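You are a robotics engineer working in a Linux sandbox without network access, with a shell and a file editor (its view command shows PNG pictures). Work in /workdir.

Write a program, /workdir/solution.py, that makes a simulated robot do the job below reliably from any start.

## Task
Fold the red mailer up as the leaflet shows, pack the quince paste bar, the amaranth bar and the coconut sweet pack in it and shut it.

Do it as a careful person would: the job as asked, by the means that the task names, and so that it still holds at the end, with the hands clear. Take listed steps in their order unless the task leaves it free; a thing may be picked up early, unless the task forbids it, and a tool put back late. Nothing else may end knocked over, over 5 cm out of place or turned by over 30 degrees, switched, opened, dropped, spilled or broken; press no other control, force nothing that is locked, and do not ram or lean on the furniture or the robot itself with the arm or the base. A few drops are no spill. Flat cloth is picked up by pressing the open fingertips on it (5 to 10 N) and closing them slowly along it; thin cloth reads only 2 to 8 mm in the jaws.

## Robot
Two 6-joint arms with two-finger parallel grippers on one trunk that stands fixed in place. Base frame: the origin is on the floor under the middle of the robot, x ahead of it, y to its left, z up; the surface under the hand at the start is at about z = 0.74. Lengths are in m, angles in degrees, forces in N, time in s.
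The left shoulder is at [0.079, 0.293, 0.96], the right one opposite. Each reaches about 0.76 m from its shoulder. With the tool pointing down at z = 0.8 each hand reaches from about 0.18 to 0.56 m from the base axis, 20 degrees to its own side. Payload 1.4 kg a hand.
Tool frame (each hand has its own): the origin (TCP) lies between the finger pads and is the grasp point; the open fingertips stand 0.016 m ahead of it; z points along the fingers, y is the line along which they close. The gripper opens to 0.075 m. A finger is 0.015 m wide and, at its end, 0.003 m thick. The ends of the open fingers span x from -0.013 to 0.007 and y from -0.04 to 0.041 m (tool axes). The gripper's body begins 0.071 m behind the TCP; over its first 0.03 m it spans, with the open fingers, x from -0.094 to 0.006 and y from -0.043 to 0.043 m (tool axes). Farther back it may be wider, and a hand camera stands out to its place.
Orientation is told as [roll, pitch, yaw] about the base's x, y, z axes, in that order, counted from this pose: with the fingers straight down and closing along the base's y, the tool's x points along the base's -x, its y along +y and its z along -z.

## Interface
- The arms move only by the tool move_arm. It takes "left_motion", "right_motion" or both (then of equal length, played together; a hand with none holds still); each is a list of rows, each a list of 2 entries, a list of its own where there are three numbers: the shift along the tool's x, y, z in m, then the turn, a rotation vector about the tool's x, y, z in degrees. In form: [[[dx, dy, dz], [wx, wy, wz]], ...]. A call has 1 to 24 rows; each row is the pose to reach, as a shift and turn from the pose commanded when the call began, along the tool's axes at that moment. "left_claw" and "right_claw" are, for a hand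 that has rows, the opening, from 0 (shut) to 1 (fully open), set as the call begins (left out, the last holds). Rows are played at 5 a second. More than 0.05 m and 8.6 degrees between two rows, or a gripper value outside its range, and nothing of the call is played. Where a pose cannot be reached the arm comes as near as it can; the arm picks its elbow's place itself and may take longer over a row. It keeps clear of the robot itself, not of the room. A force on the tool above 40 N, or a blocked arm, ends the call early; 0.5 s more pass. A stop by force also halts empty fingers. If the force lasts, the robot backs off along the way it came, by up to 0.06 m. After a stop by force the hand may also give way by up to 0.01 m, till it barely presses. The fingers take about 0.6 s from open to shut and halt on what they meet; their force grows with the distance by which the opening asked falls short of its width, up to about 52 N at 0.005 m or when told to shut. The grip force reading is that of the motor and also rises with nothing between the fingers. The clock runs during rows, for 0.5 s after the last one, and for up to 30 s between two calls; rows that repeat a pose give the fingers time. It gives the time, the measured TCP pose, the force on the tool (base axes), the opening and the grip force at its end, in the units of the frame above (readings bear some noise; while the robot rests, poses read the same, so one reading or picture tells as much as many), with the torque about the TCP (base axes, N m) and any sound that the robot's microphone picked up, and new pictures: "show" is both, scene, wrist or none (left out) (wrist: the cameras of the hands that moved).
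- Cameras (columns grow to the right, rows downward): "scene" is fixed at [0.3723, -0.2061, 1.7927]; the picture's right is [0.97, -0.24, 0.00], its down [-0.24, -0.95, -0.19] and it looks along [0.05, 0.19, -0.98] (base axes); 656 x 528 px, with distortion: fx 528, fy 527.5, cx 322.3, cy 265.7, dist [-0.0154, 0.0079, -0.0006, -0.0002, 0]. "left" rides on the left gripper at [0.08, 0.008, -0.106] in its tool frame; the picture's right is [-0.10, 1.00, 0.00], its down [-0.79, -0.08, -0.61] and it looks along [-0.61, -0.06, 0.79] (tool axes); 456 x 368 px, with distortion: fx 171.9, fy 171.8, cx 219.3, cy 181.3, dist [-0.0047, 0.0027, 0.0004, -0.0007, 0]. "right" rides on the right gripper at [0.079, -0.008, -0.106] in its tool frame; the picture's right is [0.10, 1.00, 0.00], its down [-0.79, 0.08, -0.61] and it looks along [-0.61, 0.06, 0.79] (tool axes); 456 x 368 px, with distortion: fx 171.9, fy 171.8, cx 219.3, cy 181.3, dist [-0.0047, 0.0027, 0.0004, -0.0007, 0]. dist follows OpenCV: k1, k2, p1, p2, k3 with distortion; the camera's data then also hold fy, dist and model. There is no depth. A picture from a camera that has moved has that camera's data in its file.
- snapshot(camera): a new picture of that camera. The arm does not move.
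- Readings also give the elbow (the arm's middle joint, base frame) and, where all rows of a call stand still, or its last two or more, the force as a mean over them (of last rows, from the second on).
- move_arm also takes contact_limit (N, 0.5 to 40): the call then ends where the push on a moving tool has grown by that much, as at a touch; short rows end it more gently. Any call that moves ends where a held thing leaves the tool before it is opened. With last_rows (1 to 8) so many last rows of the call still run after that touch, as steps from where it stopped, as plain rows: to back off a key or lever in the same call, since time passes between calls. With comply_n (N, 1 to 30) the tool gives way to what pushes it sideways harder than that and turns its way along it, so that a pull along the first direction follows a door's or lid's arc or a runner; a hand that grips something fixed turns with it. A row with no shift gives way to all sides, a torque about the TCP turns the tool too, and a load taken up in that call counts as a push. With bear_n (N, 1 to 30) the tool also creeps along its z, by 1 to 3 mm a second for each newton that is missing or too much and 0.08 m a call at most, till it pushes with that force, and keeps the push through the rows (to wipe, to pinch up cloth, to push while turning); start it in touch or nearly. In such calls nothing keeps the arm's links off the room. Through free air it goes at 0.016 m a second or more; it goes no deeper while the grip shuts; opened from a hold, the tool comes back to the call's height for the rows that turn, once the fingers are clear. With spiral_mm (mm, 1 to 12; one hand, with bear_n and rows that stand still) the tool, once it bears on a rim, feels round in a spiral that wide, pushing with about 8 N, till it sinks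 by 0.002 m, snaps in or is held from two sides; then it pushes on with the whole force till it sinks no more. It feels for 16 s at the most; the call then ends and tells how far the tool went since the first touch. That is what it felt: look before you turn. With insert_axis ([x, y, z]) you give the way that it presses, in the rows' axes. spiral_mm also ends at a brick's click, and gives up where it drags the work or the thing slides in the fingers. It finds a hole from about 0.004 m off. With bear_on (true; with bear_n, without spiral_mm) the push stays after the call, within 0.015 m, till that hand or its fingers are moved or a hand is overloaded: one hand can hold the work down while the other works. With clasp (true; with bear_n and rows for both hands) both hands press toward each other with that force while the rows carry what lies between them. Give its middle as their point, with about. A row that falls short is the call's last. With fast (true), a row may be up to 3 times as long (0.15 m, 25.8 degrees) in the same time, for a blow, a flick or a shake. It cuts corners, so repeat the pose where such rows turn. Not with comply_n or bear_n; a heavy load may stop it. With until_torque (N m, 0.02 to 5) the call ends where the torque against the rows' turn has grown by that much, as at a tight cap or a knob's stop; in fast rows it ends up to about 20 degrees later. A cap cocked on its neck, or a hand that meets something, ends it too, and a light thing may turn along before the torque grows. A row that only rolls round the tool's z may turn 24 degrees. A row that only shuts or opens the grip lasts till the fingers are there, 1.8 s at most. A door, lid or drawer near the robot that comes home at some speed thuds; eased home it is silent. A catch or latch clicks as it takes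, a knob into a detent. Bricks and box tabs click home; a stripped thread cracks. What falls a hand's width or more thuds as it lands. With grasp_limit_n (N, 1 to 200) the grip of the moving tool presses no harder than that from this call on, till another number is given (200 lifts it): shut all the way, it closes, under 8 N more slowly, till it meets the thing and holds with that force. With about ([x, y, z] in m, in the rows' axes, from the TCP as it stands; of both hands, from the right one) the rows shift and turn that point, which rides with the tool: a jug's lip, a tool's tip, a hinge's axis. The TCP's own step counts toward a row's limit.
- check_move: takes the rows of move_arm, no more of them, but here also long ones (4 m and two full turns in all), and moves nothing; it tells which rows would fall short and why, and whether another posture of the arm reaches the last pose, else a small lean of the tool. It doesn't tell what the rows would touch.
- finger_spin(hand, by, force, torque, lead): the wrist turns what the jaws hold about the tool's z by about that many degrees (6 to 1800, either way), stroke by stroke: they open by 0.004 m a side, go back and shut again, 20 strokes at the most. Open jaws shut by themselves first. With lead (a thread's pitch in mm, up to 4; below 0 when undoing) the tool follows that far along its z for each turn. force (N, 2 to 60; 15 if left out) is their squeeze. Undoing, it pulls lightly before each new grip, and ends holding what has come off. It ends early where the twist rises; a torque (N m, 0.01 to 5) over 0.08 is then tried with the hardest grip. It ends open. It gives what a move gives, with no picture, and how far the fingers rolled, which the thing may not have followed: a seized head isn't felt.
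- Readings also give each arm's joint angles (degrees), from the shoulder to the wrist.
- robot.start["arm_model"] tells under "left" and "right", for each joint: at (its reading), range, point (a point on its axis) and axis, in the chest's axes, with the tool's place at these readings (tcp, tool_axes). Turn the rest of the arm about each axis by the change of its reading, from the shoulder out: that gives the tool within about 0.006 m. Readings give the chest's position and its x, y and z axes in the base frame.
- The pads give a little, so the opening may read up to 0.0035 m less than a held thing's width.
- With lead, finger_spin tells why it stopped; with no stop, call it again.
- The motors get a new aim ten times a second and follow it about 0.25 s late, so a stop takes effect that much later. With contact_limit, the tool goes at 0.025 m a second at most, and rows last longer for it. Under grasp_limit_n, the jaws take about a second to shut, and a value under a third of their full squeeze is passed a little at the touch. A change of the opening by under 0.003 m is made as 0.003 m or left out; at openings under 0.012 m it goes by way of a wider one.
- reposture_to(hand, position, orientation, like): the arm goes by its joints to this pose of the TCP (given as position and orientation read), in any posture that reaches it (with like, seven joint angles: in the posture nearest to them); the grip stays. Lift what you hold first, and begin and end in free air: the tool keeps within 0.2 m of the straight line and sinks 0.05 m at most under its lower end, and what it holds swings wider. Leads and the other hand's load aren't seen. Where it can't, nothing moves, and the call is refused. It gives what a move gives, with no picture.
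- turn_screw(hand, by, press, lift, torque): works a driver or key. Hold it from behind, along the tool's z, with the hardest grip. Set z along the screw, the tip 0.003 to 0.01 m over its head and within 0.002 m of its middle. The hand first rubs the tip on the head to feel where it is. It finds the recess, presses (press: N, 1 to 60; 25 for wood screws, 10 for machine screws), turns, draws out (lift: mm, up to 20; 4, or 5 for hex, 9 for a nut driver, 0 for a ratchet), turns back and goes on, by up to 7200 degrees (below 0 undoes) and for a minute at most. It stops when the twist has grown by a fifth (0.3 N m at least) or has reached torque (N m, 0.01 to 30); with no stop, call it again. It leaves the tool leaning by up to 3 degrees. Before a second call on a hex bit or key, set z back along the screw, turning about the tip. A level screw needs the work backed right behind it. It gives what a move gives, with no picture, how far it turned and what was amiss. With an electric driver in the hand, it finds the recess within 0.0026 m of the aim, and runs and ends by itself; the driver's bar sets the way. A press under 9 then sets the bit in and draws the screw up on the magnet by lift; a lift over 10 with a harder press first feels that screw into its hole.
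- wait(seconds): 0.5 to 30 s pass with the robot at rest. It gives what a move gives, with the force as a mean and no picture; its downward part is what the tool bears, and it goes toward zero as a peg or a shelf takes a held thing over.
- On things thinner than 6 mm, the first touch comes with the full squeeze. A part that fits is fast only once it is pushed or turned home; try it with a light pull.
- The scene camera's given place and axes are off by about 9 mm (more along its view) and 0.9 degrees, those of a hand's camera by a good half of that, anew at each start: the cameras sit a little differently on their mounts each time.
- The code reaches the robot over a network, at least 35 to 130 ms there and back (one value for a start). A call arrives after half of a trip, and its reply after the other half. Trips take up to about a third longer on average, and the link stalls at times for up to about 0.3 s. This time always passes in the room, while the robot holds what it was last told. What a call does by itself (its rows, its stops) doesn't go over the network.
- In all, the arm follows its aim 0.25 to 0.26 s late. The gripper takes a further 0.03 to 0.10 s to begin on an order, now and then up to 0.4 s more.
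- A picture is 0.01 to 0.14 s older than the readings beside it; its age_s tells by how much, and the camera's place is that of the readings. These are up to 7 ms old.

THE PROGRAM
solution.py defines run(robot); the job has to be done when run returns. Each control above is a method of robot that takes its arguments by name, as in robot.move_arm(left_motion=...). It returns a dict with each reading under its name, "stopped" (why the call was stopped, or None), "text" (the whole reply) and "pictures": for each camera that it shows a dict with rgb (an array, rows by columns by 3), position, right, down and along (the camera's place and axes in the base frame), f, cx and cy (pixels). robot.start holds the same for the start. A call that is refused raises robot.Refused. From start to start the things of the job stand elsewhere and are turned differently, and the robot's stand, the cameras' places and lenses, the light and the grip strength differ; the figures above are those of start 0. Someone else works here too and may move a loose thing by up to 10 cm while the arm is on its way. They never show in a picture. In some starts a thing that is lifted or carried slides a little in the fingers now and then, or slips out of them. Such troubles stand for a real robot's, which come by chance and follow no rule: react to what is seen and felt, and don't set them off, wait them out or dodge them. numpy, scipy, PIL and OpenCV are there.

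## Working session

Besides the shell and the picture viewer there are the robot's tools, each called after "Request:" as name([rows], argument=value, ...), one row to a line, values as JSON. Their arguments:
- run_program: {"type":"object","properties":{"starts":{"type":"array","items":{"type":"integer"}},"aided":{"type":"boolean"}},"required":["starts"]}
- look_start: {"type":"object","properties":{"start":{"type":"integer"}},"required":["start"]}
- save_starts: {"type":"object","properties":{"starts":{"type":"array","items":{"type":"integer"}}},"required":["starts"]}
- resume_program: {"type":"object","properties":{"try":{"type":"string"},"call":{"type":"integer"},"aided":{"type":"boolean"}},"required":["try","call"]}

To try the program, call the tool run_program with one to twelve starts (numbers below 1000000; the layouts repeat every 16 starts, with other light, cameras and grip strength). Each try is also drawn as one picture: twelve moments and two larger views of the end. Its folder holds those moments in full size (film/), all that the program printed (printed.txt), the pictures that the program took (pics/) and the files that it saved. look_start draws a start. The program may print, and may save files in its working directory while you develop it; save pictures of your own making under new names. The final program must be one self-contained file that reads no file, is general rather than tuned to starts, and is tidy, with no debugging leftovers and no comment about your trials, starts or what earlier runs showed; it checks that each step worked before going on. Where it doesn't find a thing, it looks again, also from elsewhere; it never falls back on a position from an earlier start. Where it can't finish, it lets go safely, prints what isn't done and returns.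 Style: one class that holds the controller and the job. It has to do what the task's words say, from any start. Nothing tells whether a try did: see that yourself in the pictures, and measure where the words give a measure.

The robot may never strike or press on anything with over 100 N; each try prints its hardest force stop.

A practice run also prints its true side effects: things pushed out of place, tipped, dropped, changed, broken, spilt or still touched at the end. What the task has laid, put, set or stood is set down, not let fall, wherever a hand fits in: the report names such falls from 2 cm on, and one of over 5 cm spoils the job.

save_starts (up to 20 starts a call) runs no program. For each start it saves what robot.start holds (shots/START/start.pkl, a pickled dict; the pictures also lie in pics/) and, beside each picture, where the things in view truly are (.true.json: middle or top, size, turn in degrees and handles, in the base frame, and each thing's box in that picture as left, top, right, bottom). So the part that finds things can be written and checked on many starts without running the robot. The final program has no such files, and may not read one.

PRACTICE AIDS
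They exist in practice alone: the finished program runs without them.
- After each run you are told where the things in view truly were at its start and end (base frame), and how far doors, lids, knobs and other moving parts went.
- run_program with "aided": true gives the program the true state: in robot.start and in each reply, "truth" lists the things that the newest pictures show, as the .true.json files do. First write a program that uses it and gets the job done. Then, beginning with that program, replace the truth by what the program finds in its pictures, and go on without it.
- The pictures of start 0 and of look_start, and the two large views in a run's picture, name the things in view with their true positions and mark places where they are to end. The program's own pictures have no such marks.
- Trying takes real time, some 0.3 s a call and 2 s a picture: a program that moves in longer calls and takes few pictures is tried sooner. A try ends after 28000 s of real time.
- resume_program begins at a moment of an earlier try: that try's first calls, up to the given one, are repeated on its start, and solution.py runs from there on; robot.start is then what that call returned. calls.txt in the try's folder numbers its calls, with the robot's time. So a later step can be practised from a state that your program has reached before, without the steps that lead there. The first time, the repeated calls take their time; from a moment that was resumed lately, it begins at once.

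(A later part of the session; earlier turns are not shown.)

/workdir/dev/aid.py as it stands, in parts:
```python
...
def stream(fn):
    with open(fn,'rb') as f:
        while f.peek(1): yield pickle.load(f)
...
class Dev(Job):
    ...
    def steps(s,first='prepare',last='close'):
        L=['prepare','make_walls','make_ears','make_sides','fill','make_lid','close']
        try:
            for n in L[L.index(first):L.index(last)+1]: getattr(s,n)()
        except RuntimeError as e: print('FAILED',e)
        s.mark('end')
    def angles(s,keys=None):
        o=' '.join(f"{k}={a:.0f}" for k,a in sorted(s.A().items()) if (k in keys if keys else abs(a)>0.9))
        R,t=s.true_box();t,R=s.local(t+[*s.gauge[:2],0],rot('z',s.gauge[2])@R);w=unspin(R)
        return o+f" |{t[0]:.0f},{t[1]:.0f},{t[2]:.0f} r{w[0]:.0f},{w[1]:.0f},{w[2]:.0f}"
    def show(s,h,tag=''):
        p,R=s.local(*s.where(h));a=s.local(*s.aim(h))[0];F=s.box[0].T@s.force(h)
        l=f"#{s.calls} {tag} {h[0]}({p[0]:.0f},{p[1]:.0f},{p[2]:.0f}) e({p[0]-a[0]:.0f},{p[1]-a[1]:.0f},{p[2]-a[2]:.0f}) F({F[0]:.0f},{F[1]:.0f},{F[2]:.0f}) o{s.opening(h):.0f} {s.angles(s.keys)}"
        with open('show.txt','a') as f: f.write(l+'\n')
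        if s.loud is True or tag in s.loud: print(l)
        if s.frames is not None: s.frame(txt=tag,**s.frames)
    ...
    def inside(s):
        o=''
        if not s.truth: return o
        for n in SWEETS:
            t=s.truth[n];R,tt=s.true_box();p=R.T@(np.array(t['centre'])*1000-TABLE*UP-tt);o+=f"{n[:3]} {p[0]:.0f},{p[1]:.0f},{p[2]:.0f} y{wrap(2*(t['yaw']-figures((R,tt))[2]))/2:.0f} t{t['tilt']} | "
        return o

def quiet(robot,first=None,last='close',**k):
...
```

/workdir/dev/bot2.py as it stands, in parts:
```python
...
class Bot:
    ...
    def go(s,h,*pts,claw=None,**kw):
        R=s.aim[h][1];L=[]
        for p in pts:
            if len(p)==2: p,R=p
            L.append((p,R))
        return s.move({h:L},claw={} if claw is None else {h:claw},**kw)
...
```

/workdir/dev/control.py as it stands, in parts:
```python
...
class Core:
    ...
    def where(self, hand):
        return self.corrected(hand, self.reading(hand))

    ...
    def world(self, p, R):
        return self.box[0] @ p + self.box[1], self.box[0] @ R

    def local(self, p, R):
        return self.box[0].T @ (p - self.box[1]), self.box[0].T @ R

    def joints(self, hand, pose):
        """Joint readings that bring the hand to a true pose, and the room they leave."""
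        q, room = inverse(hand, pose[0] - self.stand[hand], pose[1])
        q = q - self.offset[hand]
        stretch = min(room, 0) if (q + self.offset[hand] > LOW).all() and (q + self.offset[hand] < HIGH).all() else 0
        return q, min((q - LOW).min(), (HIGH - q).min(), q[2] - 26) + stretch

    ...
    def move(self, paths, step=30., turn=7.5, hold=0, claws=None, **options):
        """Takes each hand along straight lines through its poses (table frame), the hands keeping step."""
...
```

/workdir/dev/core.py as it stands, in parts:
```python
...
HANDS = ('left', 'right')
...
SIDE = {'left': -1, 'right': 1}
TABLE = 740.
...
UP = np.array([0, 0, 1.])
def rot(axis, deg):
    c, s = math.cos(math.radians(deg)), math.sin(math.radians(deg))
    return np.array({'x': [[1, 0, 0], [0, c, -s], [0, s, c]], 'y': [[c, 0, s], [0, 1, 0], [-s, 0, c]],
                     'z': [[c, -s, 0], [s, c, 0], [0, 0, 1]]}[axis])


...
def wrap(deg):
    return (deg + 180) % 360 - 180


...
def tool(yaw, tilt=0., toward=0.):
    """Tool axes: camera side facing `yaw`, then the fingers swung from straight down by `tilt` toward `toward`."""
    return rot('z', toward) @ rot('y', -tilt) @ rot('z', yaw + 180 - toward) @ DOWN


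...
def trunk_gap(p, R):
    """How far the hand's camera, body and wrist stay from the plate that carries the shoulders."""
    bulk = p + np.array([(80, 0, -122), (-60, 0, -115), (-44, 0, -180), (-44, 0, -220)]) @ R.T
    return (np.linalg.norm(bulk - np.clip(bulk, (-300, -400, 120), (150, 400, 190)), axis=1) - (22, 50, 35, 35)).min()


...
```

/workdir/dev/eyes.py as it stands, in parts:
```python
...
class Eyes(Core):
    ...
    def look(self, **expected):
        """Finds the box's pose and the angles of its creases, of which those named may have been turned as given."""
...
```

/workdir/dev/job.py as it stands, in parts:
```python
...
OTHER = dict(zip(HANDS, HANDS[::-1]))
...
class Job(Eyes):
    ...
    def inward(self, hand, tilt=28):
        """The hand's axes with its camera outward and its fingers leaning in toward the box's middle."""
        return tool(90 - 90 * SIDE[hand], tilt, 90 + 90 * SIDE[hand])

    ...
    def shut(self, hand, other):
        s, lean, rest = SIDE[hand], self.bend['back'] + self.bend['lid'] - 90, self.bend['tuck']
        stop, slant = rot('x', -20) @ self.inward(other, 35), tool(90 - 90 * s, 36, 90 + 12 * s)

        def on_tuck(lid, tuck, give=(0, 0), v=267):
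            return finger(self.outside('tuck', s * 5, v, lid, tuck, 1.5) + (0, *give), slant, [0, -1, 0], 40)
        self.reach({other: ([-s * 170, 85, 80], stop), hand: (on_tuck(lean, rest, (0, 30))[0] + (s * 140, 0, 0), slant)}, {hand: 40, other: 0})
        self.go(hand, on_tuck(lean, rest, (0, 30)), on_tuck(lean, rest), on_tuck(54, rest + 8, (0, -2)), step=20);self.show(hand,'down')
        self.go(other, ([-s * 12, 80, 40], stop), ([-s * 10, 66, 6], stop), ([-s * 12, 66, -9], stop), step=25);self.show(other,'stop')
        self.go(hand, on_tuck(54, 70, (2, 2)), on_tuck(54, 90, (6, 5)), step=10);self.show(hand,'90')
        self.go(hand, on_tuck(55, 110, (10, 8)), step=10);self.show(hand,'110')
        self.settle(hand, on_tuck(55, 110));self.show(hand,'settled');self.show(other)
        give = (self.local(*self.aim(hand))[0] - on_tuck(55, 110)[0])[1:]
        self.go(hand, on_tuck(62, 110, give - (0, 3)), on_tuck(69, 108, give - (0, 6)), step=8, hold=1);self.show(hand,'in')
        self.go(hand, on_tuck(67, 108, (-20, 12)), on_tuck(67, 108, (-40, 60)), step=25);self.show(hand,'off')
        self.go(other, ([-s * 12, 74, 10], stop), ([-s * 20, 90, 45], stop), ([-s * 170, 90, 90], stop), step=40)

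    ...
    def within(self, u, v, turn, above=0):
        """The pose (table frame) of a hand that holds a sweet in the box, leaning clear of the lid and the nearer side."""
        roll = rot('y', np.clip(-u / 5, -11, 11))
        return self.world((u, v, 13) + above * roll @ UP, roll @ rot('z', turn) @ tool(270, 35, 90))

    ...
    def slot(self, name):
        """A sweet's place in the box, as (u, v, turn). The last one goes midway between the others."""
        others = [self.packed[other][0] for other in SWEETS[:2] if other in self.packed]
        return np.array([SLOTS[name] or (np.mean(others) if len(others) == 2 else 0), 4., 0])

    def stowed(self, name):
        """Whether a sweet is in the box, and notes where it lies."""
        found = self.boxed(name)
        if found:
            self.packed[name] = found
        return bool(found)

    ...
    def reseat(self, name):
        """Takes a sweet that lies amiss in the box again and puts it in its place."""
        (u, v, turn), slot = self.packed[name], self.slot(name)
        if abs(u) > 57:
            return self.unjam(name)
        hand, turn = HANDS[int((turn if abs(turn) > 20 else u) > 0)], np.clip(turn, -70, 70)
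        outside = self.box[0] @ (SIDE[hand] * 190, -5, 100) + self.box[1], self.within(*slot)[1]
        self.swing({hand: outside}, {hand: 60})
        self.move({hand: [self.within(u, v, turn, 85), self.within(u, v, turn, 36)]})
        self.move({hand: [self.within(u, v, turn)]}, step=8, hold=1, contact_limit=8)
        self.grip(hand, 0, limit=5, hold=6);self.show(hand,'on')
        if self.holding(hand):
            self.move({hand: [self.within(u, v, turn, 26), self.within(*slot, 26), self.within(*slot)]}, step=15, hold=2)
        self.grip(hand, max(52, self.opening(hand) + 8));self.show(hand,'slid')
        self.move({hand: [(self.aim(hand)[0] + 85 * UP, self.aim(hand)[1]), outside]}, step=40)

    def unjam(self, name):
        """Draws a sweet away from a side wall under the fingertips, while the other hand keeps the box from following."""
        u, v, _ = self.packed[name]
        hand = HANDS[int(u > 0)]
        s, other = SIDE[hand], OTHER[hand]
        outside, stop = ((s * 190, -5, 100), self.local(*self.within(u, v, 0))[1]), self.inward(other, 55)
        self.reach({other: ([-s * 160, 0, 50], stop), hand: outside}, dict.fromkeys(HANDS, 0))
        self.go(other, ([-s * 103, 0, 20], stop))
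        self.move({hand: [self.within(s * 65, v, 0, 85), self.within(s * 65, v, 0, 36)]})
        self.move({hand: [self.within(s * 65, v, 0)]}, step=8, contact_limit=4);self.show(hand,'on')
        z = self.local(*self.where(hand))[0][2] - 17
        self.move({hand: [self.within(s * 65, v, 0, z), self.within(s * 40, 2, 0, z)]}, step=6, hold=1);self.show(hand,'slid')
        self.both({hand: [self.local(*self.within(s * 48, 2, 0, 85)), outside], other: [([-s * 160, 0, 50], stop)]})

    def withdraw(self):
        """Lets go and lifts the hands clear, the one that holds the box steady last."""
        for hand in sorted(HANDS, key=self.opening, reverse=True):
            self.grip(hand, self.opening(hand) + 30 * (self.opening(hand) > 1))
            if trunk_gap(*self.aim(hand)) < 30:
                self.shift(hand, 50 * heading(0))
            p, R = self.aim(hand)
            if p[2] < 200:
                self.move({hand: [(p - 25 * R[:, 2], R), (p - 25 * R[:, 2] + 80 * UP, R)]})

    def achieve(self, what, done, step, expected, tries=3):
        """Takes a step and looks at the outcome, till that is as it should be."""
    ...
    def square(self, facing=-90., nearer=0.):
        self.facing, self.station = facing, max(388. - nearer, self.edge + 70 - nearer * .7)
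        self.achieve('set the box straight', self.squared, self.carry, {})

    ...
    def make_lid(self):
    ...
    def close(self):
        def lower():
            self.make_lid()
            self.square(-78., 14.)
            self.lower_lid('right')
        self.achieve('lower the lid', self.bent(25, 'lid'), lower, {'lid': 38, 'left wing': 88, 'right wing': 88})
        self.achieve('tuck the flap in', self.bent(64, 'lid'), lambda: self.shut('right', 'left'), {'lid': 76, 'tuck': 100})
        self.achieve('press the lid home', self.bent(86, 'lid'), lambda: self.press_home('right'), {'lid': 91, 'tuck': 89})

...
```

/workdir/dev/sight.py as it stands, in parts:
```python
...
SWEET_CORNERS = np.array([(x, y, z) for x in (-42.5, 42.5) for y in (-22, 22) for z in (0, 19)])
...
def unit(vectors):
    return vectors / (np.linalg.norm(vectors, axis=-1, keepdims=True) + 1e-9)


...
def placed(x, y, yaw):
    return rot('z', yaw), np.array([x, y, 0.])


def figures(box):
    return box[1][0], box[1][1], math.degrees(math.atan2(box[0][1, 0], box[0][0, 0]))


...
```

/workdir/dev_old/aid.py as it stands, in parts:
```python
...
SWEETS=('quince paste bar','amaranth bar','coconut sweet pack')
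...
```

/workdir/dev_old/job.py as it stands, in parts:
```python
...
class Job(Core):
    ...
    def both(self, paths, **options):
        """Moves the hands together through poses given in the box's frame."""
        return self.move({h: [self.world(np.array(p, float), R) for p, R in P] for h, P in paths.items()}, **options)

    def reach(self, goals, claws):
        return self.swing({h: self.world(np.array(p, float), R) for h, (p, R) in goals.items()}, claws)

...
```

View /workdir/runs/084_start8/film.png

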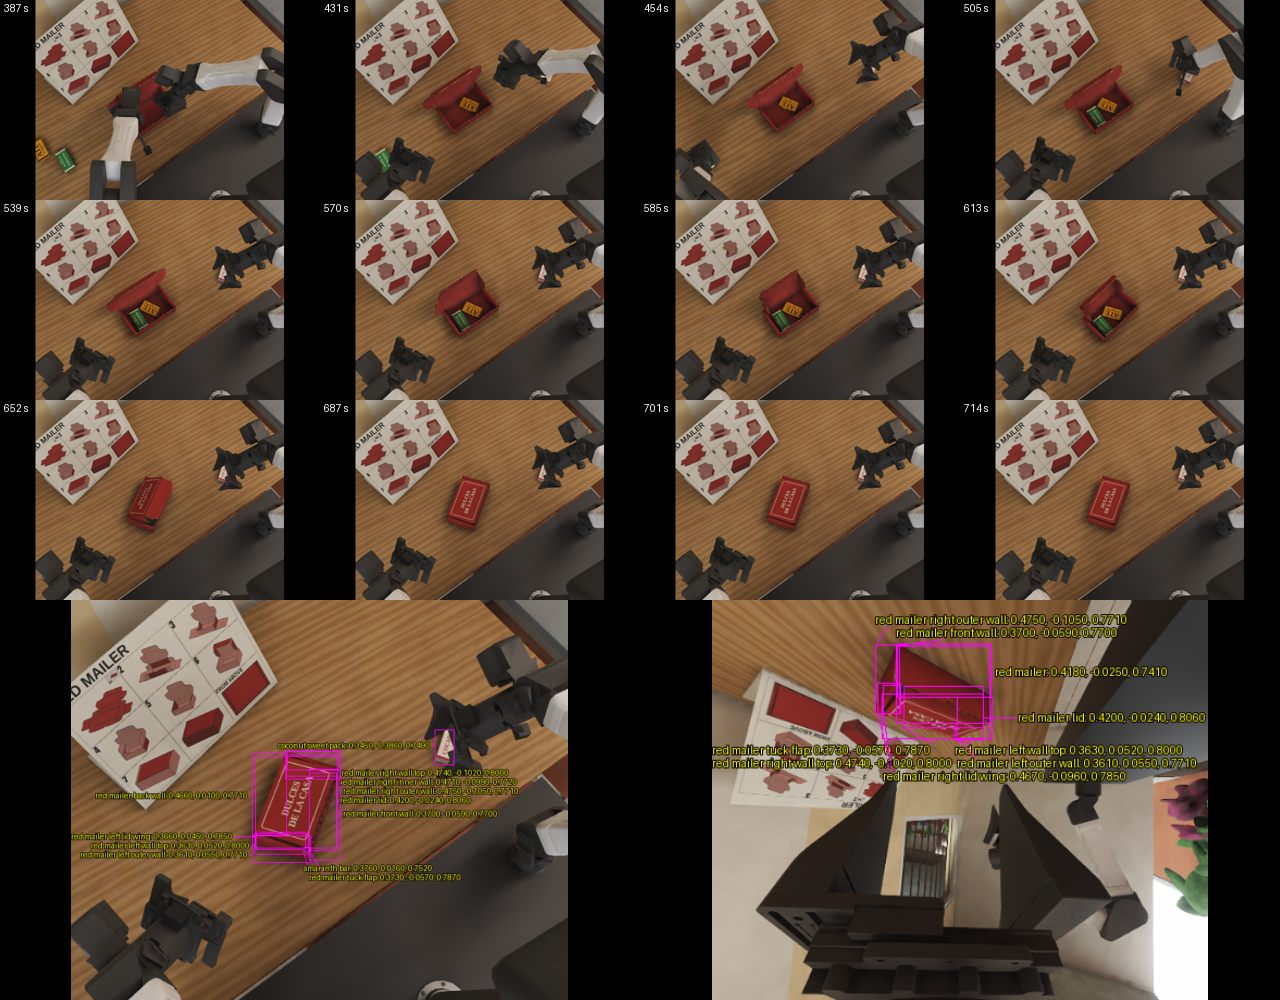

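```bash
cd /workdir; for r in 071_start10 074_start6; do echo $r; tail -12 runs/$r/show.txt | cut -c1-60,60-260 | sed -E 's/ (lbe|lfe|rbe|rfe|lo|ro|lt|rt|li|ri|B)=[-0-9]+//g'; done; grep -h "shut" runs/074_start6/moves.txt | cut -c1-150
python - <<'E'
import sys;sys.path.insert(0,'dev')
from job import *
class B(Job):
    def __init__(s): s.offset={h:np.zeros(6) for h in HANDS};s.stand={h:np.zeros(3) for h in HANDS}
b=B()
for box in ((375,-5,-80),(413,-25,-58),(388,0,-90),(374,0,-70)):
    b.box=placed(*box);stop=rot('x',-20)@b.inward('left',35);slant=tool(0,36,102)
    print(box,[(q.round(),round(r)) for q,r in (b.joints('left',b.world(np.array(p,float),stop)) for p in ((-170,85,80),(-12,66,0)))])
    print('   ',[(q.round(),round(r),round(trunk_gap(*b.world(np.array(p,float),slant)))) for p in ((5,-50,133),(5,-29,101),(5,-22,71),(5,-73,140)) for q,r in [b.joints('right',b.world(np.array(p,float),slant))]])
E
```

```text
071_start10
#349 40 r(7,-27,144) e(-3,5,2) F(-2,3,3) o0 F=89 L=45 T=48 lw=90 rw=90 |1,1,0 r0,-0,0
#350 55 r(7,-50,117) e(-3,3,2) F(-0,1,2) o0 F=89 L=60 T=48 lw=90 rw=90 |1,1,0 r-0,0,-0
#351 68 r(9,-65,90) e(-1,-2,2) F(1,-1,3) o0 F=89 L=72 T=48 lw=90 rw=90 |1,1,-0 r-0,0,-0
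#359 down r(4,-53,127) e(-1,-2,-0) F(-0,-0,2) o40 F=89 L=56 T=52 lw=90 rw=90 |1,2,-0 r-0,0,0
#360 stop l(-10,66,4) e(2,0,13) F(-4,3,16) o0 F=90 L=56 T=52 lw=90 rw=90 |1,2,-0 r-0,0,0
#361 90 r(6,-41,111) e(-0,-8,-4) F(2,-4,2) o41 F=90 L=56 T=79 lw=90 rw=90 |1,3,-0 r-0,-0,-0
#362 110 r(7,-29,105) e(1,-10,-6) F(3,-5,1) o41 F=90 L=56 T=99 lw=90 rw=90 |2,4,0 r-0,-0,1
#363 settled r(7,-28,103) e(2,-11,-6) F(2,-5,3) o41 F=90 L=57 T=101 lw=90 rw=90 |2,4,0 r-0,-0,1
#363  l(-10,66,4) e(2,0,13) F(-3,3,15) o0 F=90 L=57 T=101 lw=90 rw=90 |2,4,0 r-0,-0,1
#364 in r(6,-31,74) e(1,-7,-3) F(0,-4,4) o40 F=90 L=74 T=105 lw=90 rw=90 |2,4,0 r-0,0,1
#365 off r(5,-77,139) e(-1,-3,-2) F(-5,1,-1) o39 F=89 L=72 T=102 lw=90 rw=90 |2,4,0 r-0,0,1
#372 home r(-2,-41,60) e(-2,-1,3) F(-0,1,9) o0 F=89 L=91 T=88 lw=90 rw=90 |-0,0,-0 r-0,0,0
074_start6
#320 40 r(8,-29,149) e(-2,4,6) F(2,-3,0) o0 F=89 L=42 T=50 lw=90 rw=90 |0,-1,0 r-0,0,0
#321 55 r(8,-51,121) e(-2,1,5) F(-0,2,2) o0 F=89 L=59 T=50 lw=90 rw=90 |0,-1,-0 r-0,0,0
#322 68 r(10,-67,95) e(-0,-3,5) F(1,-1,3) o0 F=89 L=70 T=50 lw=90 rw=90 |0,-1,0 r-0,0,0
#330 down r(5,-53,129) e(-0,-2,1) F(3,-2,1) o40 F=89 L=54 T=56 lw=90 rw=90 |1,1,0 r-0,0,-0
#331 stop l(-11,66,3) e(1,0,12) F(-6,6,16) o0 F=89 L=54 T=56 lw=90 rw=90 |1,1,0 r0,0,-0
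#332 90 r(7,-40,114) e(1,-7,-2) F(-3,-3,2) o40 F=89 L=54 T=84 lw=90 rw=90 |1,2,0 r0,-0,0
#333 110 r(7,-30,108) e(1,-11,-3) F(2,-6,2) o40 F=89 L=54 T=103 lw=90 rw=90 |1,2,-0 r0,0,0
#334 settled r(7,-29,103) e(2,-13,-3) F(3,-5,3) o40 F=89 L=56 T=105 lw=90 rw=90 |1,2,0 r0,0,0
#334  l(-11,66,3) e(1,0,12) F(-3,5,14) o0 F=89 L=56 T=105 lw=90 rw=90 |1,2,0 r0,0,0
#335 in r(7,-32,73) e(1,-9,-1) F(1,-5,4) o40 F=89 L=74 T=108 lw=90 rw=90 |1,2,-0 r0,0,0
#337 off r(6,-74,139) e(0,-0,-1) F(2,1,-2) o40 F=89 L=72 T=102 lw=90 rw=90 |1,2,-0 r-0,-0,1
#347 home r(2,-38,61) e(2,-0,3) F(0,2,10) o0 F=89 L=91 T=88 lw=90 rw=90 |1,-1,-0 r-0,-0,0
  329 shut:309 l e[-2  5 -3] dq[-0.4  0.3  0.  -1.  -0.1 -0.4] F[-1 -6  0] r e[2 0 0] dq[-0.5 -0.6  0.4 -0.1 -0.8 -0.6] F[ 1 -1  1]
  330 shut:310 r e[ 0 -2  1] dq[ 0.2 -0.5  0.3  0.  -0.2  0. ] F[ 3 -2  1]
  331 shut:311 l e[ 1  0 12] dq[-0.5 -1.  -0.4  1.4 -1.7  0.2] F[-6  6 16]
  332 shut:312 r e[ 1 -7 -2] dq[ 0.3 -0.4  0.1  1.5 -1.1  0.8] F[-3 -3  2]
  333 shut:313 r e[  1 -11  -3] dq[ 0.6 -0.7  0.6  1.7 -1.5  1.3] F[ 2 -6  2]
  335 shut:316 r e[ 1 -9 -1] dq[ 0.6 -0.7  0.5  1.5 -0.8  0.8] F[ 1 -5  4]
  337 shut:317 l e[ 1 -1 11] dq[-0.3 -0.7 -0.9  1.9 -1.4  0.4] F[-6  1 16] r e[ 0  0 -1] dq[ 0.  -0.1  0.5 -0.6  0.1 -0.1] F[ 2  1 -2]
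  337 shut:317 r e[ 0  0 -1] dq[ 0.  -0.1  0.5 -0.6  0.1 -0.1] F[ 2  1 -2]
  338 shut:318 l e[ 1  0 -2] dq[ 0.2  0.4 -0.4  0.   0.2  0.3] F[ 0 -5  0]
(375, -5, -80) [(array([  6.,  42.,  85.,  61.,  51., -70.]), 27), (array([ 26.,  58.,  76.,  38.,  51., -45.]), 49)]
    [(array([ 61.,  12., 123.,  16., 112., -45.]), 52, 60), (array([ 58.,  18., 123.,   8., 110., -48.]), 52, 73), (array([ 57.,  24., 124.,   1., 110., -48.]), 51, 64), (array([ 64.,   8., 125.,  18., 113., -42.]), 50, 43)]
(413, -25, -58) [(array([  8.,  25., 114.,  30.,  52., -40.]), 50), (array([ 25.,  52.,  88.,  16.,  57., -20.]), 55)]
    [(array([ 44.,   5., 132.,   7.,  90., -78.]), 40, 98), (array([ 43.,  14., 131.,  -1.,  90., -78.]), 40, 109), (array([ 43.,  20., 131.,  -7.,  90., -79.]), 39, 110), (array([ 45.,  -1., 136.,   8.,  91., -77.]), 39, 82)]
(388, 0, -90) [(array([  8.,  59.,  55.,  81.,  53., -81.]), 7), (array([ 26.,  68.,  54.,  57.,  50., -58.]), 28)]
    [(array([ 61.,  19., 113.,  23., 116., -35.]), 62, 77), (array([ 58.,  25., 113.,  15., 115., -38.]), 62, 86), (array([ 58.,  29., 115.,   9., 115., -38.]), 60, 74), (array([ 65.,  17., 114.,  25., 118., -31.]), 60, 59)]
(374, 0, -70) [(array([  4.,  31., 104.,  46.,  50., -60.]), 42), (array([ 24.,  51.,  90.,  24.,  53., -34.]), 51)]
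    [(array([ 58.,   8., 128.,  10., 105., -56.]), 47, 58), (array([ 56.,  16., 128.,   3., 104., -58.]), 47, 69), (array([ 55.,  21., 129.,  -4., 103., -59.]), 46, 67), (array([ 61.,   3., 131.,  13., 107., -54.]), 44, 42)]
```

```bash
cd /workdir; cat > dev/inbox.py <<'E'
import sys
sys.path.insert(0,'/workdir/dev')
from aid import *
last=None
for d in stream(f'/workdir/runs/{sys.argv[1]}/views.pkl'):
    if d['cam']!='scene': continue
    R,t=d['box'];o=''
    for n,s in d['sweets'].items():
        if s is None: continue
        p=R.T@(np.array(s['centre'])*1000-TABLE*UP-t)
        if np.abs(p[:2]).max()<100: o+=f"{n[:3]} {p[0]:.0f},{p[1]:.0f} y{wrap(2*(s['yaw']-figures((R,t))[2]))/2:.0f} | "
    if o: print(d['id'],np.round(figures((R,t))),'L%.0f'%d['A']['lid'],o)
E
for r in 084_start8 083_start8 074_start6 071_start10; do echo $r; python dev/inbox.py $r | tail -12; done
```

```text
084_start8
334 [393.  -2. -90.] L-6 qui 16,7 y27 | ama -50,-4 y-3 | 
345 [397. -12. -91.] L-5 qui 13,6 y29 | ama -51,-7 y-2 | 
356 [387. -12. -89.] L-6 qui 11,3 y27 | ama -54,-9 y-4 | 
367 [387. -13. -89.] L-5 qui 10,2 y27 | ama -54,-9 y-4 | 
377 [386. -13. -88.] L-4 qui 9,2 y27 | ama -55,-9 y-4 | 
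386 [374.  -5. -80.] L-4 qui 10,2 y28 | ama -54,-9 y-4 | 
399 [375.  -5. -80.] L39 qui 10,1 y28 | ama -54,-9 y-4 | 
417 [413. -25. -58.] L44 qui 9,-2 y26 | ama -57,-11 y-6 | 
435 [418. -25. -54.] L79 qui 9,-3 y26 | ama -58,-10 y-7 | 
446 [418. -25. -54.] L84 qui 9,-3 y26 | ama -58,-10 y-7 | 
457 [418. -25. -54.] L84 qui 9,-3 y26 | ama -58,-10 y-7 | 
468 [418. -25. -54.] L84 qui 9,-3 y26 | ama -58,-10 y-7 | 
083_start8
281 [389. -12. -90.] L-8 qui 56,9 y-1 | 
294 [389. -12. -90.] L-8 qui 56,9 y-1 | ama -54,3 y0 | 
301 [389. -12. -90.] L-8 qui 56,9 y-1 | ama -67,3 y-1 | 
311 [389.  -9. -90.] L-8 qui 56,9 y-1 | ama -54,8 y-1 | 
324 [389.  -9. -90.] L-8 qui 56,9 y-1 | ama -55,8 y-1 | coc -0,4 y0 | 
335 [389.  -8. -91.] L-7 qui 57,8 y-1 | ama -55,7 y-1 | coc 0,3 y1 | 
346 [391. -10. -90.] L-6 qui 58,8 y0 | ama -51,-8 y2 | coc 2,-1 y2 | 
356 [389. -10. -90.] L-5 qui 57,7 y1 | ama -51,-8 y2 | coc 1,-0 y3 | 
365 [374.  -4. -79.] L-5 qui 57,7 y0 | ama -51,-9 y2 | coc 2,-1 y2 | 
377 [373.  12. -79.] L3 qui 58,7 y0 | ama -51,-8 y2 | coc 1,-1 y3 | 
390 [395.  13. -81.] L0 qui 57,-15 y0 | ama -46,-14 y-2 | coc 4,-15 y0 | 
402 [406.  18. -82.] L4 qui 58,-14 y0 | ama -46,-12 y-1 | coc 3,-13 y0 | 
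074_start6
247 [399.  -1. -90.] L-11 qui 47,-2 y1 | 
260 [399.  -1. -90.] L-11 qui 47,-1 y0 | ama -57,0 y-1 | 
273 [408.  -1. -91.] L-11 qui 47,-1 y1 | ama -57,-1 y-0 | coc -1,-0 y-0 | 
282 [382.  -1. -90.] L-13 qui 47,5 y1 | ama -58,5 y2 | coc -3,8 y2 | 
293 [382.   3. -90.] L-13 qui 48,4 y-0 | ama -58,4 y2 | coc -2,6 y2 | 
304 [380.   0. -90.] L-13 qui 47,3 y-0 | ama -59,3 y2 | coc -3,6 y2 | 
314 [379.   0. -89.] L-13 qui 47,3 y0 | ama -59,3 y1 | coc -3,6 y1 | 
326 [379.   0. -90.] L38 qui 47,3 y1 | ama -59,3 y2 | coc -3,6 y2 | 
343 [380.  -0. -89.] L72 qui 48,3 y-0 | ama -58,3 y2 | coc -2,5 y2 | 
354 [380.  -0. -89.] L91 qui 48,3 y-0 | ama -58,3 y2 | coc -2,5 y2 | 
071_start10
271 [396.   9. -90.] L-15 qui 51,5 y0 | 
281 [396.   9. -90.] L-15 qui 51,5 y0 | 
285 [396.   9. -90.] L-15 qui 51,5 y0 | 
298 [396.  10. -90.] L-15 qui 52,5 y0 | ama -55,2 y-1 | 
311 [396.  10. -90.] L-15 qui 55,6 y1 | ama -55,2 y-1 | coc -0,3 y0 | 
322 [391.  14. -91.] L-16 qui 55,5 y2 | ama -55,0 y-0 | coc 1,2 y-0 | 
333 [388.  10. -91.] L-16 qui 55,4 y2 | ama -55,-1 y-0 | coc 1,2 y1 | 
343 [389.  11. -91.] L-14 qui 54,3 y1 | ama -56,-1 y0 | coc 0,0 y0 | 
355 [389.  11. -91.] L39 qui 54,4 y1 | ama -56,-1 y0 | coc 0,1 y0 | 
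368 [391.  10. -90.] L72 qui 55,3 y1 | ama -55,-1 y-1 | coc 0,1 y0 | 
376 [391.  10. -90.] L91 qui 55,3 y1 | ama -55,-1 y-1 | coc 0,1 y0 | 
```

```bash
cd /workdir; python - <<'E'
s=open('dev/job.py').read()
def rep(a,b):
    global s
    assert s.count(a)==1,(a,s.count(a)); s=s.replace(a,b)
rep("""        self.reach({other: ([-s * 170, 85, 80], stop), hand: (on_tuck(lean, rest, (0, 30))[0] + (s * 140, 0, 0), slant)}, {hand: 40, other: 0})
""","""        above = on_tuck(lean, rest, (0, 30))[0] + (s * 140, 0, 0), slant
        self.reach({other: ([-s * 170, 85, 80], stop), hand: above}, {hand: 40, other: 0})
""")
rep("""        self.go(other, ([-s * 12, 80, 40], stop), ([-s * 10, 66, 6], stop), ([-s * 12, 66, -9], stop), step=25);self.show(other,'stop')
""","""        self.go(other, ([-s * 14, 84, 40], stop), step=25, hold=2)
        self.go(other, ([-s * 11, 68, 16], stop), ([-s * 10, 66, 6], stop), ([-s * 12, 66, -9], stop), step=9);self.show(other,'stop')
""")
rep("""        self.go(hand, on_tuck(67, 108, (-20, 12)), on_tuck(67, 108, (-40, 60)), step=25);self.show(hand,'off')
""","""        self.go(hand, on_tuck(67, 108, (-20, 12)), on_tuck(67, 108, (-40, 60)), on_tuck(lean, rest, (0, 35)), above, step=25);self.show(hand,'off')
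""")
a=s.index("    def unjam(self, name):");b=s.index("    def withdraw(self):")
s=s[:a]+'''    def clear_of_flaps(self, name):
        """Whether a sweet in the box leaves room for the wings and the tuck flap, as far as can be seen."""
        if not self.stowed(name):
            return True
        u, v, turn = self.packed[name]
        corners = SWEET_CORNERS @ rot('z', 90 + turn).T + (u, v, 0)
        return np.abs(corners[:, 0]).max() < 84.5 and corners[:, 1].min() > -49

    def nudge(self, name):
        """Draws a sweet to its place under the fingertips, while the other hand keeps the box from following."""
        start, goal = np.array(self.packed[name][:2]), self.slot(name)[:2]
        hand = HANDS[int(start[0] > 0)]
        s, other, goal = SIDE[hand], OTHER[hand], goal + 11 * unit(goal - start)
        outside, stop = ((s * 190, -25, 100), self.local(*self.within(*start, 0))[1]), self.inward(other, 55)
        self.reach({other: ([-s * 160, 0, 50], stop), hand: outside}, dict.fromkeys(HANDS, 0))
        self.go(other, ([-s * 103, 0, 20], stop))
        self.move({hand: [self.within(start[0], -25, 0, 85), self.within(*start, 0, 36)]})
        self.move({hand: [self.within(*start, 0)]}, step=8, contact_limit=4);self.show(hand,'on')
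        z = self.local(*self.where(hand))[0][2] - 17
        self.move({hand: [self.within(*start, 0, z), self.within(*goal, 0, z)]}, step=6, hold=1);self.show(hand,'slid')
        self.move({hand: [self.within(*(goal - 8 * unit(goal - start)), 0, 36), self.within(goal[0], -25, 0, 85)]})
        self.both({hand: [outside], other: [([-s * 160, 0, 50], stop)]})

'''+s[b:]
rep("return self.unjam(name)","return self.nudge(name)")
rep("else 0), 4., 0])","else 0), 6., 0])")
rep("""        def lower():
            self.make_lid()
            self.square(-78., 14.)
""","""        def lower():
            for name in SWEETS:
                with contextlib.suppress(RuntimeError):
                    self.achieve(f'draw the {name} clear of the flaps', lambda: self.clear_of_flaps(name), lambda: self.nudge(name), {}, 2)
            self.make_lid()
            self.square(-78., 14.)
""")
open('dev/job.py','w').write(s)
E
cat > solution.py <<'E'
import sys
sys.path.insert(0,'/workdir/dev')
from aid import *
def run(robot):
  b=Dev(robot);b.loud=('on','slid','settled','in','home','stop');b.keys=('L','T','lw','rw');b.look();print(b.inside())
  b.steps('close')
  print(b.angles(('L','T','lw','rw','li','ri')),b.inside())
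E
```

```text
(no output)
```

Request:
resume_program(try="084_start8", call=376, aided=true)

```text
start 8: the program ran to its end; ended at 685 s after 65 calls; force stops 0; side effects: none; picture: runs/085_start8/film.png
truly, at the start (base frame, m): red mailer middle [0.425, -0.064, 0.741], turned 65.0 degrees; quince paste bar middle [0.378, 0.181, 0.75], turned -160.0 degrees; red mailer inside top [0.421, -0.063, 0.743], turned 65.0 degrees; amaranth bar middle [0.422, 0.346, 0.749], turned 33.0 degrees; coconut sweet pack middle [0.334, -0.391, 0.749], turned -149.0 degrees; red mailer left back ear middle [0.295, -0.137, 0.741], turned to 0.0 degrees (shut 90.0, open 0.0); red mailer left outer wall middle [0.37, -0.18, 0.741], turned to -0.0 degrees (shut 90.0, open 0.0); red mailer left wall top middle [0.356, -0.209, 0.741], turned to 0.0 degrees (shut 90.0, open 0.0); red mailer left inner wall middle [0.343, -0.238, 0.741], turned to 0.0 degrees (shut 90.0, open 0.0); red mailer left lid wing middle [0.22, -0.087, 0.741], turned to 0.0 degrees (shut 90.0, open 0.0); red mailer right lid wing middle [0.312, 0.109, 0.741], turned to 0.0 degrees (shut 90.0, open 0.0); red mailer lid middle [0.267, 0.01, 0.741], turned to -0.0 degrees (shut 90.0, open 0.0); red mailer tuck flap middle [0.192, 0.045, 0.741], turned to -0.0 degrees (shut 90.0, open 0.0); red mailer back wall middle [0.345, -0.027, 0.741], turned to -0.0 degrees (shut 90.0, open 0.0); red mailer left front ear middle [0.451, -0.211, 0.741], turned to -0.0 degrees (shut 90.0, open 0.0); red mailer right back ear middle [0.398, 0.082, 0.741], turned to 0.0 degrees (shut 90.0, open 0.0)
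truly, at the end (base frame, m): coconut sweet pack middle [0.345, -0.386, 0.749], turned -146.0 degrees; red mailer left wall top middle [0.357, 0.089, 0.8], turned to 82.4 degrees (shut 90.0, open 0.0); red mailer right wall top middle [0.397, -0.097, 0.8], turned to 79.4 degrees (shut 90.0, open 0.0); red mailer left outer wall middle [0.356, 0.092, 0.771], turned to 89.6 degrees (shut 90.0, open 0.0); red mailer left lid wing middle [0.359, 0.081, 0.776], turned to 90.3 degrees (shut 90.0, open 0.0); red mailer left inner wall middle [0.358, 0.086, 0.772], turned to 96.8 degrees (shut 90.0, open 0.0); red mailer right outer wall middle [0.397, -0.1, 0.771], turned to 89.6 degrees (shut 90.0, open 0.0); red mailer right inner wall middle [0.396, -0.093, 0.772], turned to 99.8 degrees (shut 90.0, open 0.0); red mailer front wall middle [0.319, -0.016, 0.77], turned to 89.5 degrees (shut 90.0, open 0.0); red mailer tuck flap middle [0.322, -0.016, 0.769], turned to 88.0 degrees (shut 90.0, open 0.0); red mailer lid middle [0.378, -0.004, 0.797], turned to 91.5 degrees (shut 90.0, open 0.0); red mailer back wall middle [0.434, 0.008, 0.771], turned to 90.8 degrees (shut 90.0, open 0.0)
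truly, parts that move: red mailer left back ear turns from 90 (shut) to 0 (open) degrees: 0 at the start, 0 to 89.5 on the way, 89.5 at the end; red mailer left outer wall turns from 90 (shut) to 0 (open) degrees: -0 at the start, -0 to 89.6 on the way, 89.6 at the end; red mailer left wall top turns from 90 (shut) to 0 (open) degrees: 0 at the start, 0 to 82.4 on the way, 82.4 at the end; red mailer left inner wall turns from 90 (shut) to 0 (open) degrees: 0 at the start, 0 to 96.8 on the way, 96.8 at the end; red mailer left lid wing turns from 90 (shut) to 0 (open) degrees: 0 at the start, 0 to 172 on the way, 90.3 at the end; red mailer right lid wing turns from 90 (shut) to 0 (open) degrees: 0 at the start, 0 to 172 on the way, 91.1 at the end; red mailer lid turns from 90 (shut) to 0 (open) degrees: -0 at the start, -8.4 to 91.5 on the way, 91.5 at the end; red mailer tuck flap turns from 90 (shut) to 0 (open) degrees: -0 at the start, -0 to 102.9 on the way, 88 at the end
resumed 0.2 376
look  [386. -13. -88.] err [-1.  1.  0.] 0.84 0s
qui 9,2,13 y27 t0 | ama -55,-9,12 y-4 t0 | coc 372,-53,9 y-58 t0 | 
== lower the lid @377 t=601
== draw the amaranth bar clear of the flaps @377 t=601
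   ># 384 stopped in row 4 (left hand): the force on the tool changed by as much as was asked; the commanded pose now lies on the row's line
#384 on l(-54,-12,28) e(0,0,0) F(-1,-2,1) o0 L=-4 T=41 lw=90 rw=91 |-1,1,-0 r-0,-0,-0
#385 slid l(-51,16,27) e(-2,-1,3) F(-2,-3,5) o0 L=-4 T=41 lw=90 rw=91 |-0,5,-0 r-0,-0,-2
look  [390. -11. -90.] err [-1.  0.  0.] 0.84 0s
== set the box straight @388 t=616
look  [373.  -4. -79.] err [-1. -1.  0.] 0.87 0s
#402 on r(10,62,195) e(-0,2,-0) F(-0,2,1) o0 L=-4 T=43 lw=90 rw=91 |-0,1,-0 r0,-0,-0
look L=39(43) lw=90(87) rw=91(95) [374.  -3. -79.] err [-1.  0. -0.] 0.87 0s
== tuck the flap in @410 t=647
#417 stop l(-8,64,4) e(4,-2,13) F(-4,1,14) o0 L=55 T=45 lw=90 rw=91 |0,3,-0 r-0,-0,0
#420 settled r(6,-27,104) e(-0,-7,-4) F(0,-5,3) o40 L=58 T=103 lw=90 rw=91 |1,3,-0 r-0,-0,1
#421 in r(6,-32,73) e(0,-6,-3) F(2,-4,1) o40 L=76 T=103 lw=90 rw=91 |1,3,-0 r-0,-0,1
look L=76 T=100 [377.  -4. -78.] err [1. 1. 0.] 0.88 1s
== press the lid home @427 t=672
#432 home r(0,-37,60) e(0,1,3) F(0,2,10) o0 L=92 T=88 lw=90 rw=91 |0,-1,-0 r-0,-0,-0
look L=92 T=88(82) [377.  -4. -78.] err [-0. -0.  0.] 0.88 1s
== end @438 t=685
L=92 T=88 li=97 lw=90 ri=100 rw=91 |0,0,-0 r-0,-0,-0 qui 10,1,13 y27 t0 | ama -52,13,12 y-3 t0 | coc 367,-110,8 y-68 t0 |
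```

```bash
cd /workdir; python dev/build.py
cat > dev/stub.py <<'E'
import sys
sys.path.insert(0,'/workdir/dev')
from aid import *
def run(robot): quiet(robot)
E
```

```text
1397 lines
```

Request:
run_program(starts=[1])

```text
start 1: the program ran to its end; ended at 38 s after 41 calls; force stops 0; side effects: none; picture: runs/086_start1/film.png
truly, at the start (base frame, m): red mailer middle [0.465, -0.091, 0.741], turned 28.0 degrees; quince paste bar middle [0.363, 0.269, 0.75], turned -73.0 degrees; red mailer inside top [0.464, -0.088, 0.743], turned 28.0 degrees; amaranth bar middle [0.551, 0.308, 0.749], turned 145.0 degrees; coconut sweet pack middle [0.444, -0.336, 0.749], turned 18.0 degrees; red mailer tuck flap middle [0.346, 0.136, 0.741], turned to -0.0 degrees (shut 90.0, open 0.0); red mailer left outer wall middle [0.352, -0.151, 0.741], turned to -0.0 degrees (shut 90.0, open 0.0); red mailer left wall top middle [0.324, -0.166, 0.741], turned to 0.0 degrees (shut 90.0, open 0.0); red mailer left inner wall middle [0.296, -0.18, 0.741], turned to 0.0 degrees (shut 90.0, open 0.0); red mailer left front ear middle [0.399, -0.224, 0.741], turned to -0.0 degrees (shut 90.0, open 0.0); red mailer lid middle [0.384, 0.063, 0.741], turned to -0.0 degrees (shut 90.0, open 0.0); red mailer left lid wing middle [0.288, 0.014, 0.741], turned to 0.0 degrees (shut 90.0, open 0.0); red mailer left back ear middle [0.318, -0.071, 0.741], turned to 0.0 degrees (shut 90.0, open 0.0); red mailer back wall middle [0.424, -0.013, 0.741], turned to -0.0 degrees (shut 90.0, open 0.0); red mailer front wall middle [0.506, -0.169, 0.741], turned to 0.0 degrees (shut 90.0, open 0.0); red mailer right lid wing middle [0.48, 0.115, 0.741], turned to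 0.0 degrees (shut 90.0, open 0.0)
truly, at the end (base frame, m): red mailer middle [0.465, -0.091, 0.741], turned 28.0 degrees; quince paste bar middle [0.363, 0.269, 0.75], turned -73.0 degrees; red mailer inside top [0.464, -0.088, 0.743], turned 28.0 degrees; amaranth bar middle [0.551, 0.308, 0.749], turned 145.0 degrees; coconut sweet pack middle [0.444, -0.336, 0.749], turned 18.0 degrees; red mailer left inner wall middle [0.296, -0.18, 0.741], turned to 0.0 degrees (shut 90.0, open 0.0); red mailer left wall top middle [0.324, -0.166, 0.741], turned to 0.0 degrees (shut 90.0, open 0.0); red mailer left front ear middle [0.399, -0.224, 0.741], turned to -0.0 degrees (shut 90.0, open 0.0); red mailer left outer wall middle [0.352, -0.151, 0.741], turned to -0.0 degrees (shut 90.0, open 0.0); red mailer tuck flap middle [0.346, 0.136, 0.741], turned to -0.0 degrees (shut 90.0, open 0.0); red mailer left back ear middle [0.318, -0.071, 0.741], turned to 0.0 degrees (shut 90.0, open 0.0); red mailer lid middle [0.384, 0.063, 0.741], turned to -0.0 degrees (shut 90.0, open 0.0); red mailer right lid wing middle [0.48, 0.115, 0.741], turned to 0.0 degrees (shut 90.0, open 0.0); red mailer left lid wing middle [0.288, 0.014, 0.741], turned to 0.0 degrees (shut 90.0, open 0.0); red mailer front wall middle [0.506, -0.169, 0.741], turned to 0.0 degrees (shut 90.0, open 0.0); red mailer back wall middle [0.424, -0.013, 0.741], turned to -0.0 degrees (shut 90.0, open 0.0)
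truly, parts that move: red mailer tuck flap turns from 90 (shut) to 0 (open) degrees: -0 at the start, -0 to -0 on the way, -0 at the end; red mailer left outer wall turns from 90 (shut) to 0 (open) degrees: -0 at the start, -0 to -0 on the way, -0 at the end; red mailer left wall top turns from 90 (shut) to 0 (open) degrees: 0 at the start, 0 to 0 on the way, 0 at the end; red mailer left inner wall turns from 90 (shut) to 0 (open) degrees: 0 at the start, 0 to 0 on the way, 0 at the end; red mailer left front ear turns from 90 (shut) to 0 (open) degrees: -0 at the start, -0 to -0 on the way, -0 at the end; red mailer lid turns from 90 (shut) to 0 (open) degrees: -0 at the start, -0 to -0 on the way, -0 at the end; red mailer left lid wing turns from 90 (shut) to 0 (open) degrees: 0 at the start, 0 to 0 on the way, 0 at the end; red mailer left back ear turns from 90 (shut) to 0 (open) degrees: 0 at the start, 0 to 0 on the way, 0 at the end
Stopped: the quince paste bar was not found. Not done: lay the things out; raise the walls; fold the ears in; lock the sides; pack the sweets; fold the wings and the tuck flap; shut the lid.
```

```bash
cd /workdir; ls runs/086_start1/pics | head -70 | tr '\n' ' '; python - <<'E'
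import cv2,glob,numpy as np
F=sorted(glob.glob('/workdir/runs/086_start1/pics/*.png'))
sel=[f for f in F if 'left' in f][-5:]+[f for f in F if 'scene' in f][-5:][:1]
print(sel)
ims=[cv2.resize(cv2.imread(f),(456,368)) for f in sel]
cv2.imwrite('/tmp/v.png',np.vstack([np.hstack(ims[:3]),np.hstack(ims[3:])]))
E
```

```text
000_left.json 000_left.png 000_right.json 000_right.png 000_scene.json 000_scene.png 002_scene.json 002_scene.png 003_left.json 003_left.png 004_right.json 004_right.png 006_left.json 006_left.png 007_right.json 007_right.png 009_left.json 009_left.png 010_right.json 010_right.png 013_left.json 013_left.png 014_right.json 014_right.png 016_left.json 016_left.png 017_right.json 017_right.png 020_scene.json 020_scene.png 021_left.json 021_left.png 022_right.json 022_right.png 024_scene.json 024_scene.png 025_left.json 025_left.png 026_right.json 026_right.png 028_scene.json 028_scene.png 029_left.json 029_left.png 030_right.json 030_right.png 032_scene.json 032_scene.png 033_left.json 033_left.png 034_right.json 034_right.png 036_scene.json 036_scene.png 037_left.json 037_left.png 038_right.json 038_right.png ['/workdir/runs/086_start1/pics/021_left.png', '/workdir/runs/086_start1/pics/025_left.png', '/workdir/runs/086_start1/pics/029_left.png', '/workdir/runs/086_start1/pics/033_left.png', '/workdir/runs/086_start1/pics/037_left.png', '/workdir/runs/086_start1/pics/020_scene.png']
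```

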